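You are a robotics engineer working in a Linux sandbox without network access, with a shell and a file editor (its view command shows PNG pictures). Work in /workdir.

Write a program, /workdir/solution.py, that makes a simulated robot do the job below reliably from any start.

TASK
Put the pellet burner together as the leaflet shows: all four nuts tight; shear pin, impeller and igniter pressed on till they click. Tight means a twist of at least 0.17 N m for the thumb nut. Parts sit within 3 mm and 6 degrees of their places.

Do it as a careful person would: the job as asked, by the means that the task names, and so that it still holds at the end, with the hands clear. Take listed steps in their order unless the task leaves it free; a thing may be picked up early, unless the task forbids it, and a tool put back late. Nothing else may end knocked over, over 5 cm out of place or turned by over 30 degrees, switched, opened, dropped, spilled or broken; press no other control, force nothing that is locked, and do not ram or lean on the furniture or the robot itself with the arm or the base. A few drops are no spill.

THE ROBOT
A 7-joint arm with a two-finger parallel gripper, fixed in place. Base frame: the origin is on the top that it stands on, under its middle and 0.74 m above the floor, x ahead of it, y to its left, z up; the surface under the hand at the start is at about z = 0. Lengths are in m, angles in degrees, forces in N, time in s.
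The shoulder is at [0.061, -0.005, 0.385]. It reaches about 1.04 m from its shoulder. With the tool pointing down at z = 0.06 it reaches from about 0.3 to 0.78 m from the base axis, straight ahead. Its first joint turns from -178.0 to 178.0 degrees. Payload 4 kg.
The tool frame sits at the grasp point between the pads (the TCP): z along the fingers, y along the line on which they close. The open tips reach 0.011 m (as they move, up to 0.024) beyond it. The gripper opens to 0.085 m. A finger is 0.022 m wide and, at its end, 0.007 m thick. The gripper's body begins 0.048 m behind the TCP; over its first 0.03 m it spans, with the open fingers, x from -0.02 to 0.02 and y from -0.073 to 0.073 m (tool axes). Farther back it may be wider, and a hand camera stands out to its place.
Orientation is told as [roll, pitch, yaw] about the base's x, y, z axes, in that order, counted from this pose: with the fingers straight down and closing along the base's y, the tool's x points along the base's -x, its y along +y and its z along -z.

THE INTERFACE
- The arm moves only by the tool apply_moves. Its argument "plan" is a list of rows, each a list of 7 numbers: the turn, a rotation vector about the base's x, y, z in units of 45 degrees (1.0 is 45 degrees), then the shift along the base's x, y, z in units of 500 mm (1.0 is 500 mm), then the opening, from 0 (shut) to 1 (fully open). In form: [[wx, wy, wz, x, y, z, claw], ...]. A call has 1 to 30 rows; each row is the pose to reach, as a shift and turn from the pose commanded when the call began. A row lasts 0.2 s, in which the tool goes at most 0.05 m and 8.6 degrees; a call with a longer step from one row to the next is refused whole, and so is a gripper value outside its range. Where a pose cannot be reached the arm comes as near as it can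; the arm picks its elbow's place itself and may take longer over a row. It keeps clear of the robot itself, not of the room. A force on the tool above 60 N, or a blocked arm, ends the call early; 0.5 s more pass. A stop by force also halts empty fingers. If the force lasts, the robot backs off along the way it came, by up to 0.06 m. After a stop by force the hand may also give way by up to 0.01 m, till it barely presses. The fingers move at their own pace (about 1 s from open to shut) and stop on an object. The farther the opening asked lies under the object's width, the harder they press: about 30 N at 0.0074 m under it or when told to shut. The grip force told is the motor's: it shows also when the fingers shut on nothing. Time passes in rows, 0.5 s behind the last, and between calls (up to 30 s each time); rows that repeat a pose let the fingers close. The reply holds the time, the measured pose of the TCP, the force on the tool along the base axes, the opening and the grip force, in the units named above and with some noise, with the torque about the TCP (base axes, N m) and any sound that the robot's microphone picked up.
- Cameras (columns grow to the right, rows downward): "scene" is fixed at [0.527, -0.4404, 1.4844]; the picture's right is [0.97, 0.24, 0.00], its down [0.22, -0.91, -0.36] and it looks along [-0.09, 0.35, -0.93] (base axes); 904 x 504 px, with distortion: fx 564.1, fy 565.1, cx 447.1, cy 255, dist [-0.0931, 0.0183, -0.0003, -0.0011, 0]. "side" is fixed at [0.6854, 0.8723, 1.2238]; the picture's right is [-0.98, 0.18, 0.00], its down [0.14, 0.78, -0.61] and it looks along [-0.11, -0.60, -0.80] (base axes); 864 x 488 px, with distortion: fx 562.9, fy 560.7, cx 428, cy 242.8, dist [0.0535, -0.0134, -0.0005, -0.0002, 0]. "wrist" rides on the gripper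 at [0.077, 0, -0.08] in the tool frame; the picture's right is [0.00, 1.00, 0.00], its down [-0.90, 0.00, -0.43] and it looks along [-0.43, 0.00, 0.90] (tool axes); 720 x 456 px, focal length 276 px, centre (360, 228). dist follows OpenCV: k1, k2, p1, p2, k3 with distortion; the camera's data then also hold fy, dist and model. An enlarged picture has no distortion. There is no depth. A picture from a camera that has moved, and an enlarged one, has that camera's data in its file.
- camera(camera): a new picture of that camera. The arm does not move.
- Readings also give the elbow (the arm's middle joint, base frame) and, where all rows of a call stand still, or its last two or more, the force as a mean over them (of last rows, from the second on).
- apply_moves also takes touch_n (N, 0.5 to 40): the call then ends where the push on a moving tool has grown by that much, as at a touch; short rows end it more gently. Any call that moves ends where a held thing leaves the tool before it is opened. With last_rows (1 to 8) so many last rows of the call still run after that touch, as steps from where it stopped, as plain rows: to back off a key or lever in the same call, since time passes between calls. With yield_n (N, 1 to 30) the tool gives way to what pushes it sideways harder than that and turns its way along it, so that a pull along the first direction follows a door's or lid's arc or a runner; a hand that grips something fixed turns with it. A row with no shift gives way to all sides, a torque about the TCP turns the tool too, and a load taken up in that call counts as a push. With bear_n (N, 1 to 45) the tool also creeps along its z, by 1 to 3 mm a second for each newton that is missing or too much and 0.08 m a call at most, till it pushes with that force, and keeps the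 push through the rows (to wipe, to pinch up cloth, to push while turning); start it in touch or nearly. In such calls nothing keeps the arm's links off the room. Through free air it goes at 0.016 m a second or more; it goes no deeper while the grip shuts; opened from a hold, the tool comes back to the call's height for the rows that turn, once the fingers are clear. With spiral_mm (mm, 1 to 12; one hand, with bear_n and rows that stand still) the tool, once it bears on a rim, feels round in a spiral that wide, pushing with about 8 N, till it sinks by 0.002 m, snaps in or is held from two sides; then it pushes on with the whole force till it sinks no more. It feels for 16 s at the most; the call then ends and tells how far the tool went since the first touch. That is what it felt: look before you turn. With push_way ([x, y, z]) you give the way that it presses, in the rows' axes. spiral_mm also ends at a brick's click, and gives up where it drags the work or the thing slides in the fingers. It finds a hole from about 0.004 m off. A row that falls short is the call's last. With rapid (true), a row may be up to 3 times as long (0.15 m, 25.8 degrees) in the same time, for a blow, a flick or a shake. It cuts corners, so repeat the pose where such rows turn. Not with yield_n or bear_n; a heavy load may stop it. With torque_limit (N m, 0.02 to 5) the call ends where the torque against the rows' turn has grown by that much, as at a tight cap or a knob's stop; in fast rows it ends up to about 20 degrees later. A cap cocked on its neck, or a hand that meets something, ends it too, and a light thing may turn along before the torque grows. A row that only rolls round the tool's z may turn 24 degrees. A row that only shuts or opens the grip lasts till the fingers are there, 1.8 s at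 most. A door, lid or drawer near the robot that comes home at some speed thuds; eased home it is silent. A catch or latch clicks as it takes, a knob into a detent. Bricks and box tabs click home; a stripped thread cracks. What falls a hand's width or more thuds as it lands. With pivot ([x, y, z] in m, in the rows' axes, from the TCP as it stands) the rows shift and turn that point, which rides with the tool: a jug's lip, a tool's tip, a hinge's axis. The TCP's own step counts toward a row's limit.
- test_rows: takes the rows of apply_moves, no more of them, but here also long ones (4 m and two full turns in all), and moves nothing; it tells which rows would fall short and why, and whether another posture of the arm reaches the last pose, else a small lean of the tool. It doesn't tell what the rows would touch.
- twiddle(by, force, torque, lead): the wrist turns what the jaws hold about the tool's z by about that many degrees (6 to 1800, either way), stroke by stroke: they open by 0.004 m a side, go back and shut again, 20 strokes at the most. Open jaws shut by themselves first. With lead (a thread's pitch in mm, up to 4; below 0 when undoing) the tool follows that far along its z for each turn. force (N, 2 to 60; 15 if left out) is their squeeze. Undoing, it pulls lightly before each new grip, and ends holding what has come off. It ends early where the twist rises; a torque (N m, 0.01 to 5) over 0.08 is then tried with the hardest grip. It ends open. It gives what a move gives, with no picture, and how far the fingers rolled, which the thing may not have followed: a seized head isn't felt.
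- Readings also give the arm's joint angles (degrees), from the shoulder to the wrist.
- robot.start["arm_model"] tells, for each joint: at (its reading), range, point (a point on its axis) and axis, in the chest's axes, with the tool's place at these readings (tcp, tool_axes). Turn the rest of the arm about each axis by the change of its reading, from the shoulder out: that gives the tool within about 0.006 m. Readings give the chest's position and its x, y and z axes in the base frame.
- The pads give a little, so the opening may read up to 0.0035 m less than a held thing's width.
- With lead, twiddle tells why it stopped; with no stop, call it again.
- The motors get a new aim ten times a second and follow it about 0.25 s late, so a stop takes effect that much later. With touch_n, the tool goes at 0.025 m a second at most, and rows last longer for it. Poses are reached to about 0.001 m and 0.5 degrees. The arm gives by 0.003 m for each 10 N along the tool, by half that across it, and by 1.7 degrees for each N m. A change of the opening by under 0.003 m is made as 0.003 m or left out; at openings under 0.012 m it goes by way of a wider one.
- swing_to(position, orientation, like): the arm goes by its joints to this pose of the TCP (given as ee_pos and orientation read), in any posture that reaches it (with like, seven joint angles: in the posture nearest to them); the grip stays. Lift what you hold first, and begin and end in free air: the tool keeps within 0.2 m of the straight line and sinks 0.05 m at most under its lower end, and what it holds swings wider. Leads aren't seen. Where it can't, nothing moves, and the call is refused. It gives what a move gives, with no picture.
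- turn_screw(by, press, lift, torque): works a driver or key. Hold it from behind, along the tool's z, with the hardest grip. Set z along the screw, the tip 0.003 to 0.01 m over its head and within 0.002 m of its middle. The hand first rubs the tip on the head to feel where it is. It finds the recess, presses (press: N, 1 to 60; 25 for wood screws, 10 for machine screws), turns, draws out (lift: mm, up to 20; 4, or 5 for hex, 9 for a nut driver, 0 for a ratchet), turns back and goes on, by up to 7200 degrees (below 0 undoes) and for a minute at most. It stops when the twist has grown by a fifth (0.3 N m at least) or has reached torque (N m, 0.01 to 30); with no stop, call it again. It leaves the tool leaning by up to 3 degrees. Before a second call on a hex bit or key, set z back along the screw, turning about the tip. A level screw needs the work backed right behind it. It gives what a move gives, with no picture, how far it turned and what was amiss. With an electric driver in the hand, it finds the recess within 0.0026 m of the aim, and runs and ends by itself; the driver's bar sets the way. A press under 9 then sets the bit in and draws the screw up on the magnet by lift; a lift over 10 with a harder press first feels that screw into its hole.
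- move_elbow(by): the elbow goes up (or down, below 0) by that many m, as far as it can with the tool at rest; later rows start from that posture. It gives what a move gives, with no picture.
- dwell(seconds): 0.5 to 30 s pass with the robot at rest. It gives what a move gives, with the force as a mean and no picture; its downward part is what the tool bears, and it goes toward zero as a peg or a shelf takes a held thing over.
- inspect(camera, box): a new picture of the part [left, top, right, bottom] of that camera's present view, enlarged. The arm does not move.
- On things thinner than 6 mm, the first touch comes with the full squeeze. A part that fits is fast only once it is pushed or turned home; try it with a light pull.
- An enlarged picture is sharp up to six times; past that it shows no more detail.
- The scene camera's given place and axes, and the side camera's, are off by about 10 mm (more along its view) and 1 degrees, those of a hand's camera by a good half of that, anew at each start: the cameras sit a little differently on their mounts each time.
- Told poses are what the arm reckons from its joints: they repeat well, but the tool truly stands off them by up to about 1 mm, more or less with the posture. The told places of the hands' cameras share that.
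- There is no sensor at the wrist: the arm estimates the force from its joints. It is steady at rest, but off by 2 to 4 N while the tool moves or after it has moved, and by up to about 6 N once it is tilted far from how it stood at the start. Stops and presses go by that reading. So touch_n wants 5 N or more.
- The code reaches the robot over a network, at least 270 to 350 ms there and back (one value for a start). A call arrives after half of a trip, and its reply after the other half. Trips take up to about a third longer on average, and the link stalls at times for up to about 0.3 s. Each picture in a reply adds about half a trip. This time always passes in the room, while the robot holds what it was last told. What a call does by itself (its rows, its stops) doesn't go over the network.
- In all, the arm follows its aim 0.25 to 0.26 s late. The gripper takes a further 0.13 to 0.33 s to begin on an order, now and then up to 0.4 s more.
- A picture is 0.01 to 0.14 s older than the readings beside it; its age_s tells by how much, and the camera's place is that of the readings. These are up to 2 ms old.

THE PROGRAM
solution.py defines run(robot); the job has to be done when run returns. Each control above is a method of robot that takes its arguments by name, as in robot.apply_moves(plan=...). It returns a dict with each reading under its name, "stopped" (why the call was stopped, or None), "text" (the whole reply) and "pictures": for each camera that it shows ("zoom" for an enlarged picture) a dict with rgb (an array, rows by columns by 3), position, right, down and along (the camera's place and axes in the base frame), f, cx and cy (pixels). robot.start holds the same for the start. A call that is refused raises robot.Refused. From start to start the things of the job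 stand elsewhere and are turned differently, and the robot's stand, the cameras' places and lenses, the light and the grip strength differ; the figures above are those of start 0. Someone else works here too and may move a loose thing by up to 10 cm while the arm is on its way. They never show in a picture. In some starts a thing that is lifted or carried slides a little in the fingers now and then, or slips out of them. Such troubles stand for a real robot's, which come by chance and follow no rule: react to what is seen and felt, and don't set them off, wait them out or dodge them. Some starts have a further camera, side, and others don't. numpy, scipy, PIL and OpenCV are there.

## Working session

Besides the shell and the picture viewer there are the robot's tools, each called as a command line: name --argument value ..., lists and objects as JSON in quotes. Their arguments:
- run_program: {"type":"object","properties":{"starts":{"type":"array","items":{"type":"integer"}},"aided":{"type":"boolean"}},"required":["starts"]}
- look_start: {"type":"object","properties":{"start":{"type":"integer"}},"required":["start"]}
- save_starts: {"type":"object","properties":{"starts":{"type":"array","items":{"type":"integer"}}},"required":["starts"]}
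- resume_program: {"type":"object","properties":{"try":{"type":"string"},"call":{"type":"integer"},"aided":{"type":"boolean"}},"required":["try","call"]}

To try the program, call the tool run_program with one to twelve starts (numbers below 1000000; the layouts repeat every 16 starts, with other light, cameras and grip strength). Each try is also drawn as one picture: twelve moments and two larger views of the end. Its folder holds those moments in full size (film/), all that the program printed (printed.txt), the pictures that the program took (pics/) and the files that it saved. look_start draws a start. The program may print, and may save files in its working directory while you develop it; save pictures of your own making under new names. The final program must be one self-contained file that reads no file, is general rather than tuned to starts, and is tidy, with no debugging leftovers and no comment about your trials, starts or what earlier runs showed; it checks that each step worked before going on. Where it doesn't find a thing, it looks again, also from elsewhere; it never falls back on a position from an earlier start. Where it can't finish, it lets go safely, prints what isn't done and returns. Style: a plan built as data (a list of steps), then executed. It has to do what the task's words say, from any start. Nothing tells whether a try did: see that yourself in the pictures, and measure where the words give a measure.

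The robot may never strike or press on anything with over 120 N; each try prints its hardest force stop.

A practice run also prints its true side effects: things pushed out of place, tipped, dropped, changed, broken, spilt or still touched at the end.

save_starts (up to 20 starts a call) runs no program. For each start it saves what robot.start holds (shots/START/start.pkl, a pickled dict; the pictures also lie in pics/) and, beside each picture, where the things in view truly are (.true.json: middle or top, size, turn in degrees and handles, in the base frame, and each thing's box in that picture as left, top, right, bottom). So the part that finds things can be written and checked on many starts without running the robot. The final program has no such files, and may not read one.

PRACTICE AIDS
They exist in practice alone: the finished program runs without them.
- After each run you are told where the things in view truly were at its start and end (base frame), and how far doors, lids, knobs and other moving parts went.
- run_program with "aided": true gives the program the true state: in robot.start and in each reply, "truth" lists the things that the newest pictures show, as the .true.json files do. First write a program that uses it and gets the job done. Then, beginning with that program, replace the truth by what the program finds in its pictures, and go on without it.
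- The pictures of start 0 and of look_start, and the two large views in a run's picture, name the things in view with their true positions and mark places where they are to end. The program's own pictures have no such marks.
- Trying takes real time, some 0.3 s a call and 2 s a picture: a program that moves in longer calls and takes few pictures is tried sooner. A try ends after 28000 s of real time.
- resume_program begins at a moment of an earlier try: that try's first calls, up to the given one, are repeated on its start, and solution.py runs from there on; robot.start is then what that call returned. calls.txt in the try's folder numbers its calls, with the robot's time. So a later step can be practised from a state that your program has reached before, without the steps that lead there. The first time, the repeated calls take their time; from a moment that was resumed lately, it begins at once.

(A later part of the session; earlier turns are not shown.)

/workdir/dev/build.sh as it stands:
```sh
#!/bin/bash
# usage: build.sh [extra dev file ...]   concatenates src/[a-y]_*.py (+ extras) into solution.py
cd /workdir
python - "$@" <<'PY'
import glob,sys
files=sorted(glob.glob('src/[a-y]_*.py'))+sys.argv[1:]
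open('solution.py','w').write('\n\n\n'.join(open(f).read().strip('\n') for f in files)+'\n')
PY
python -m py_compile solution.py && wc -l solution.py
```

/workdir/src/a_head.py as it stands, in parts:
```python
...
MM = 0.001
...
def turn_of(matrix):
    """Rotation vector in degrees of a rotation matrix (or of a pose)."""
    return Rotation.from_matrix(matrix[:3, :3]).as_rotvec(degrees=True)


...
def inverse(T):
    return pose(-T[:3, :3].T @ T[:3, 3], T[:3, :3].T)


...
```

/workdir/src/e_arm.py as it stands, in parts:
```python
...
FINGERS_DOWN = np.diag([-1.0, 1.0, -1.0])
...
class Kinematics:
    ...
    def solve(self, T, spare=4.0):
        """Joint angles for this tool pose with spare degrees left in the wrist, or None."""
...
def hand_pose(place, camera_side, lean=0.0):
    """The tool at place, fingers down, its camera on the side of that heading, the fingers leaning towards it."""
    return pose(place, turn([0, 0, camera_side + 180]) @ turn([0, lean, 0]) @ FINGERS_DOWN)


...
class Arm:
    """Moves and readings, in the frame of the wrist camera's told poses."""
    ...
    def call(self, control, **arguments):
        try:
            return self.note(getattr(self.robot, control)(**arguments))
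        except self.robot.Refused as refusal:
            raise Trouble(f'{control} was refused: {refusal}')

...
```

```bash
cd /workdir; cat > dev/z_small.py <<'EOF'
def run(robot):
    arm = Arm(robot)
    k = arm.kinematics
    T = hand_pose([0.36, -0.05, 0.2], -10)
    arm.call('swing_to', position=[float(v) for v in T[:3, 3]],
             orientation=[float(v) for v in Rotation.from_matrix(T[:3, :3] @ FINGERS_DOWN).as_euler('xyz', degrees=True)],
             like=[float(v) for v in k.solve(T)])
    cmd = T[:3, 3].copy()
    def mv(d, n=1, rest=0, g=1.0, **kw):
        nonlocal cmd
        d = np.array(d) * MM
        rows = [[0, 0, 0, *map(float, d * (i + 1) / n / 0.5), g] for i in range(n)]
        t = arm.reply['t']
        arm.call('apply_moves', plan=rows + rows[-1:] * rest, **kw)
        cmd = cmd + d
        print(d / MM, n, rest, kw, 'err', ((arm.tool[:3, 3] - cmd) / MM).round(1), turn_of(arm.tool @ inverse(T)).round(1), arm.force.round(1), round(arm.reply['t'] - t, 1), arm.width)
    mv([0, 0, 0]); mv([0, 0, 0]); mv([0.5, 0, 0]); mv([0.5, 0, 0]); mv([-0.5, 0, 0]); mv([0, 1, 0]); mv([0, -1, 0]); mv([0, -0.3, 0]); mv([0, 0, 0], rest=3)
    mv([0, 0, -5], 2); mv([0, 0, -5], 2); mv([0, 0, -10], 4, touch_n=6); mv([0, 0, 20], 1); mv([0, 0, -20], 8, touch_n=6); mv([0, 0, 20], 1);  mv([0, 0, -20], 2); mv([0, 0, 20], 1)
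    mv([40, 0, 0]); mv([-40, 0, 0]); mv([0, 40, 0]); mv([0, -40, 0]); mv([0, 0, -10], 4, touch_n=6); mv([0, 0, -10], 4, touch_n=6)
    mv([0, 0, 0], g=0.5); mv([0, 0, 0], g=0.0); mv([0, 0, 20], 4, g=0.3); mv([0, 0, 0], g=0.3)
    print(arm.reply['text'])
    print(arm.call('move_elbow', by=0.3)['text'])
    print(robot.test_rows(plan=[[0, 0, 0, -0.3, 0, -0.2, 1]]))
EOF
dev/build.sh dev/z_small.py
```

```text
846 solution.py
```

run_program --starts '[1]' --aided true

```text
start 1: the program ran to its end; ended at 44 s after 30 calls; force stops 0; side effects: none; picture: runs/008_start1/film.png
truly, at the start (base frame, m): fire pot middle [0.036, -0.246, 0.03], turned 167.0 degrees; flame spreader middle [0.334, -0.316, 0.023], turned -80.0 degrees; combustion fan middle [0.318, 0.178, 0.013], turned 154.0 degrees; fan guard middle [0.199, 0.242, 0.004], turned -38.0 degrees; auger motor middle [0.286, 0.384, 0.037], turned -172.0 degrees; nylon bearing middle [0.418, 0.265, 0.014], turned 170.0 degrees; auger middle [0.457, -0.184, 0.019], turned -68.0 degrees; auger cover middle [0.504, 0.235, 0.024], turned 89.0 degrees; pellet funnel middle [0.472, -0.331, 0.023], turned 145.0 degrees; thumb nut middle [0.148, -0.398, 0.012], turned -54.0 degrees; thumb nut middle [0.212, -0.468, 0.012], turned 137.0 degrees; thumb nut middle [0.257, -0.626, 0.012], turned -51.0 degrees; thumb nut middle [0.345, -0.613, 0.012], turned 51.0 degrees; igniter rod middle [0.385, -0.414, 0.046], turned -57.0 degrees; cooling impeller middle [0.34, 0.282, 0.011], turned -151.0 degrees; shear pin middle [0.407, -0.447, 0.054], turned -57.0 degrees
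truly, at the end (base frame, m): fire pot middle [0.036, -0.246, 0.03], turned 167.0 degrees; flame spreader middle [0.334, -0.316, 0.023], turned -80.0 degrees; combustion fan middle [0.318, 0.178, 0.013], turned 154.0 degrees; fan guard middle [0.199, 0.242, 0.004], turned -38.0 degrees; auger motor middle [0.286, 0.384, 0.037], turned -172.0 degrees; nylon bearing middle [0.418, 0.265, 0.014], turned 170.0 degrees; auger middle [0.457, -0.184, 0.019], turned -68.0 degrees; auger cover middle [0.504, 0.235, 0.024], turned 89.0 degrees; pellet funnel middle [0.472, -0.331, 0.023], turned 145.0 degrees; thumb nut middle [0.148, -0.398, 0.012], turned -54.0 degrees; thumb nut middle [0.212, -0.468, 0.012], turned 137.0 degrees; thumb nut middle [0.257, -0.626, 0.012], turned -51.0 degrees; thumb nut middle [0.345, -0.613, 0.012], turned 51.0 degrees; igniter rod middle [0.385, -0.414, 0.046], turned -57.0 degrees; cooling impeller middle [0.34, 0.282, 0.011], turned -151.0 degrees; shear pin middle [0.407, -0.447, 0.054], turned -57.0 degrees
4 at its end (1 is at the shoulder); short by 0.09 m and 0.0 degrees; no clear posture reaches the last pose from here; it does with the tool turned by [3.0, 15.0, 0.0] degrees about the base axes)', 'truth': [{'name': 'fire pot', 'centre': [0.036, -0.246, 0.03], 'size': [0.062, 0.148, 0.059], 'yaw': 167.0, 'tilt': 0, 'foot_top_z': [0.0, 0.059]}, {'name': 'flame spreader', 'centre': [0.334, -0.316, 0.023], 'size': [0.062, 0.062, 0.046], 'yaw': -80.0, 'tilt': 0, 'foot_top_z': [0.0, 0.046]}, {'name': 'combustion fan', 'centre': [0.318, 0.178, 0.013], 'size': [0.06, 0.06, 0.025], 'yaw': 154.0, 'tilt': 0, 'foot_top_z': [0.0, 0.025]}, {'name': 'fan guard', 'centre': [0.199, 0.242, 0.004], 'size': [0.06, 0.06, 0.008], 'yaw': -38.0, 'tilt':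 0, 'foot_top_z': [0.0, 0.008]}, {'name': 'auger motor', 'centre': [0.286, 0.384, 0.037], 'size': [0.078, 0.092, 0.074], 'yaw': -172.0, 'tilt': 0, 'foot_top_z': [0.0, 0.074]}, {'name': 'nylon bearing', 'centre': [0.418, 0.265, 0.014], 'size': [0.012, 0.03, 0.028], 'yaw': 170.0, 'tilt': 0, 'foot_top_z': [0.0, 0.028]}, {'name': 'auger', 'centre': [0.457, -0.184, 0.019], 'size': [0.187, 0.028, 0.028], 'yaw': -68.0, 'tilt': 4, 'foot_top_z': [0.0, 0.039]}, {'name': 'auger cover', 'centre': [0.504, 0.235, 0.024], 'size': [0.124, 0.049, 0.047], 'yaw': 89.0, 'tilt': 0, 'foot_top_z': [0.0, 0.047]}, {'name': 'pellet funnel', 'centre': [0.472, -0.331, 0.023], 'size': [0.052, 0.052, 0.046], 'yaw': 145.0, 'tilt': 0, 'foot_top_z': [0.0, 0.046]}, {'name': 'thumb nut', 'centre': [0.148, -0.398, 0.012], 'size': [0.025, 0.025, 0.023], 'yaw': -54.0, 'tilt': 0, 'foot_top_z': [0.0, 0.023]}, {'name': 'thumb nut', 'centre': [0.212, -0.468, 0.012], 'size': [0.025, 0.025, 0.023], 'yaw': 137.0, 'tilt': 0, 'foot_top_z': [0.0, 0.023]}, {'name': 'thumb nut', 'centre': [0.257, -0.626, 0.012], 'size': [0.025, 0.025, 0.023], 'yaw': -51.0, 'tilt': 0, 'foot_top_z': [0.0, 0.023]}, {'name': 'thumb nut', 'centre': [0.345, -0.613, 0.012], 'size': [0.025, 0.025, 0.023], 'yaw': 51.0, 'tilt': 0, 'foot_top_z': [0.0, 0.023]}, {'name': 'igniter rod', 'centre': [0.385, -0.414, 0.046], 'size': [0.017, 0.017, 0.076], 'yaw': -57.0, 'tilt': 0, 'foot_top_z': [0.008, 0.084]}, {'name': 'cooling impeller', 'centre': [0.34, 0.282, 0.011], 'size': [0.052, 0.051, 0.022], 'yaw': -151.0, 'tilt': 0, 'foot_top_z': [0.0, 0.022]}, {'name': 'shear pin', 'centre': [0.407, -0.447, 0.054], 'size': [0.018, 0.018, 0.031], 'yaw': -57.0, 'tilt': 0, 'foot_top_z': [0.038, 0.069]}], 'pictures': {}}
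```

```bash
cd /workdir; cut -c1-700 runs/008_start1/printed.txt | head -50
```

```text
[0. 0. 0.] 1 0 {} err [0.  0.3 0.1] [-0.1 -0.2 -0.3] [-2.  -1.3 -0.8] 1.1 0.0853
[0. 0. 0.] 1 0 {} err [0.1 0.3 0.1] [-0.1 -0.2 -0.3] [-2.  -1.2 -0.7] 1.0 0.0853
[0.5 0.  0. ] 1 0 {} err [-0.4  0.3  0.1] [-0.1 -0.2 -0.3] [-2.  -1.2 -0.7] 1.1 0.0853
[0.5 0.  0. ] 1 0 {} err [ 0.  -0.3  0.3] [-0.1 -0.2 -0.3] [-2.5 -0.6 -1. ] 1.0 0.0853
[-0.5  0.   0. ] 1 0 {} err [ 0.5 -0.2  0.3] [-0.1 -0.2 -0.3] [-2.5 -0.8 -1. ] 1.1 0.0853
[0. 1. 0.] 1 0 {} err [-0.1  0.6  0. ] [-0.1 -0.2  0.2] [-2.2 -1.1 -1.5] 1.1 0.0853
[ 0. -1.  0.] 1 0 {} err [ 0.1 -0.1 -0.1] [-0.1 -0.2  0.1] [-2.6 -0.7 -1.2] 1.0 0.0853
[ 0.  -0.3  0. ] 1 0 {} err [0.  0.4 0. ] [-0.1 -0.2  0.2] [-2.7 -1.  -1.2] 1.2 0.0853
[0. 0. 0.] 1 3 {} err [-0.1  0.4 -0.1] [-0.1 -0.2  0.1] [-2.8 -1.  -1.1] 1.6 0.0853
[ 0.  0. -5.] 2 0 {} err [-0.3  0.1  0. ] [-0.1 -0.1  0.2] [-2.4 -1.1 -0.3] 1.3 0.0853
[ 0.  0. -5.] 2 0 {} err [-0.2  0.2 -0.1] [-0.1 -0.1  0.2] [-2.4 -1.  -0.5] 1.2 0.0853
[  0.   0. -10.] 4 0 {'touch_n': 6} err [-0.5  0.2  0.1] [-0.1 -0.1  0.2] [-1.3 -0.8  0.6] 1.7 0.0853
[ 0.  0. 20.] 1 0 {} err [-0.4  0.2 -0.3] [-0.2 -0.3  0.1] [-0.9 -0.6 -1.1] 1.1 0.0853
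[  0.   0. -20.] 8 0 {'touch_n': 6} err [-0.2  0.4  0. ] [-0.1 -0.1  0.2] [ 0.3  0.7 -0.5] 2.5 0.0853
[ 0.  0. 20.] 1 0 {} err [0.3 0.  0.2] [-0.2 -0.3  0.1] [-1.1 -0.2 -1.8] 1.0 0.0853
[  0.   0. -20.] 2 0 {} err [-0.7  0.3 -0.6] [-0.1 -0.1  0.1] [-1.3 -0.8 -0.1] 1.3 0.0853
[ 0.  0. 20.] 1 0 {} err [-0.3  0.2  0.6] [-0.2 -0.3  0.1] [-0.5 -0.1 -2.7] 1.0 0.0853
[40.  0.  0.] 1 0 {} err [ 0.4  0.2 -0.8] [-0.1  0.   0.2] [-1.8 -0.1 -2.4] 1.1 0.0853
[-40.   0.   0.] 1 0 {} err [ 0.1 -0.2 -0.5] [-0.1 -0.3  0.2] [-0.3  0.6 -2. ] 1.1 0.0853
[ 0. 40.  0.] 1 0 {} err [-0.3  0.  -0.1] [-0.2 -0.2  0.1] [-0.4 -1.   0.1] 1.1 0.0853
[  0. -40.   0.] 1 0 {} err [-0.6 -0.3 -0.3] [ 0.1 -0.1  0.1] [-0.3 -0.2 -1.1] 1.0 0.0853
[  0.   0. -10.] 4 0 {'touch_n': 6} err [ 0.2  0.2 -0.4] [-0.1 -0.1  0.2] [-0.6 -0.8  0.9] 1.7 0.0853
[  0.   0. -10.] 4 0 {'touch_n': 6} err [-0.7  0.7 -0.6] [-0.1 -0.1  0.2] [-0.9 -0.1  0.1] 1.6 0.0853
[0. 0. 0.] 1 0 {} err [-0.3  0.4 -0.3] [-0.1 -0.2  0.2] [-1.  -0.2  0. ] 1.9 0.0428
[0. 0. 0.] 1 0 {} err [-0.4  0.4 -0.3] [-0.1 -0.2  0.2] [-0.9 -0.2  0.1] 1.9 0.0
[ 0.  0. 20.] 4 0 {} err [0.1 0.1 0.1] [-0.1 -0.2  0.2] [-1.   0.9 -2.7] 1.7 0.0259
[0. 0. 0.] 1 0 {} err [-0.1  0.1 -0.2] [-0.1 -0.2  0.2] [-1.   0.8 -2.6] 1.0 0.0259
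t: 42.4
ee_pos: [0.3604, -0.0502, 0.1998]
orientation: [0.1, 0.2, 170.2]
force: [-1.0, 0.8, -2.6]
mean force: [-1.03, 0.92, -2.63]
moment: [-0.15, -0.08, 0.0]
grip_width: 0.0259
grip_force: 0.1
joint angles: [-9.2, 20.0, 0.6, 129.5, -0.3, 30.3, 0.1]
elbow: [0.2008, -0.0279, 0.78]
joints allow a turn about the tool's z of: [250.0, -250.0]
chest position: [-0.0, -0.0, 0.3847]
chest axes: [[1.0, 0.0, 0.0], [0.0, 1.0, 0.0], [0.0, 0.0, 1.0]]
t: 43.6
ee_pos: [0.3604, -0.0502, 0.1999]
orientation: [0.1, 0.2, 170.2]
force: [-1.1, 0.9, -2.6]
moment: [-0.16, -0.08, 0.0]
grip_width: 0.0259
grip_force: 0.1
joint angles: [-9.2, 20.0, 0.6, 129.5, -0.3, 30.3, 0.1]
elbow: [0.2008, -0.0279, 0.78]
out of reach, approached as far as the arm can: row 1
```

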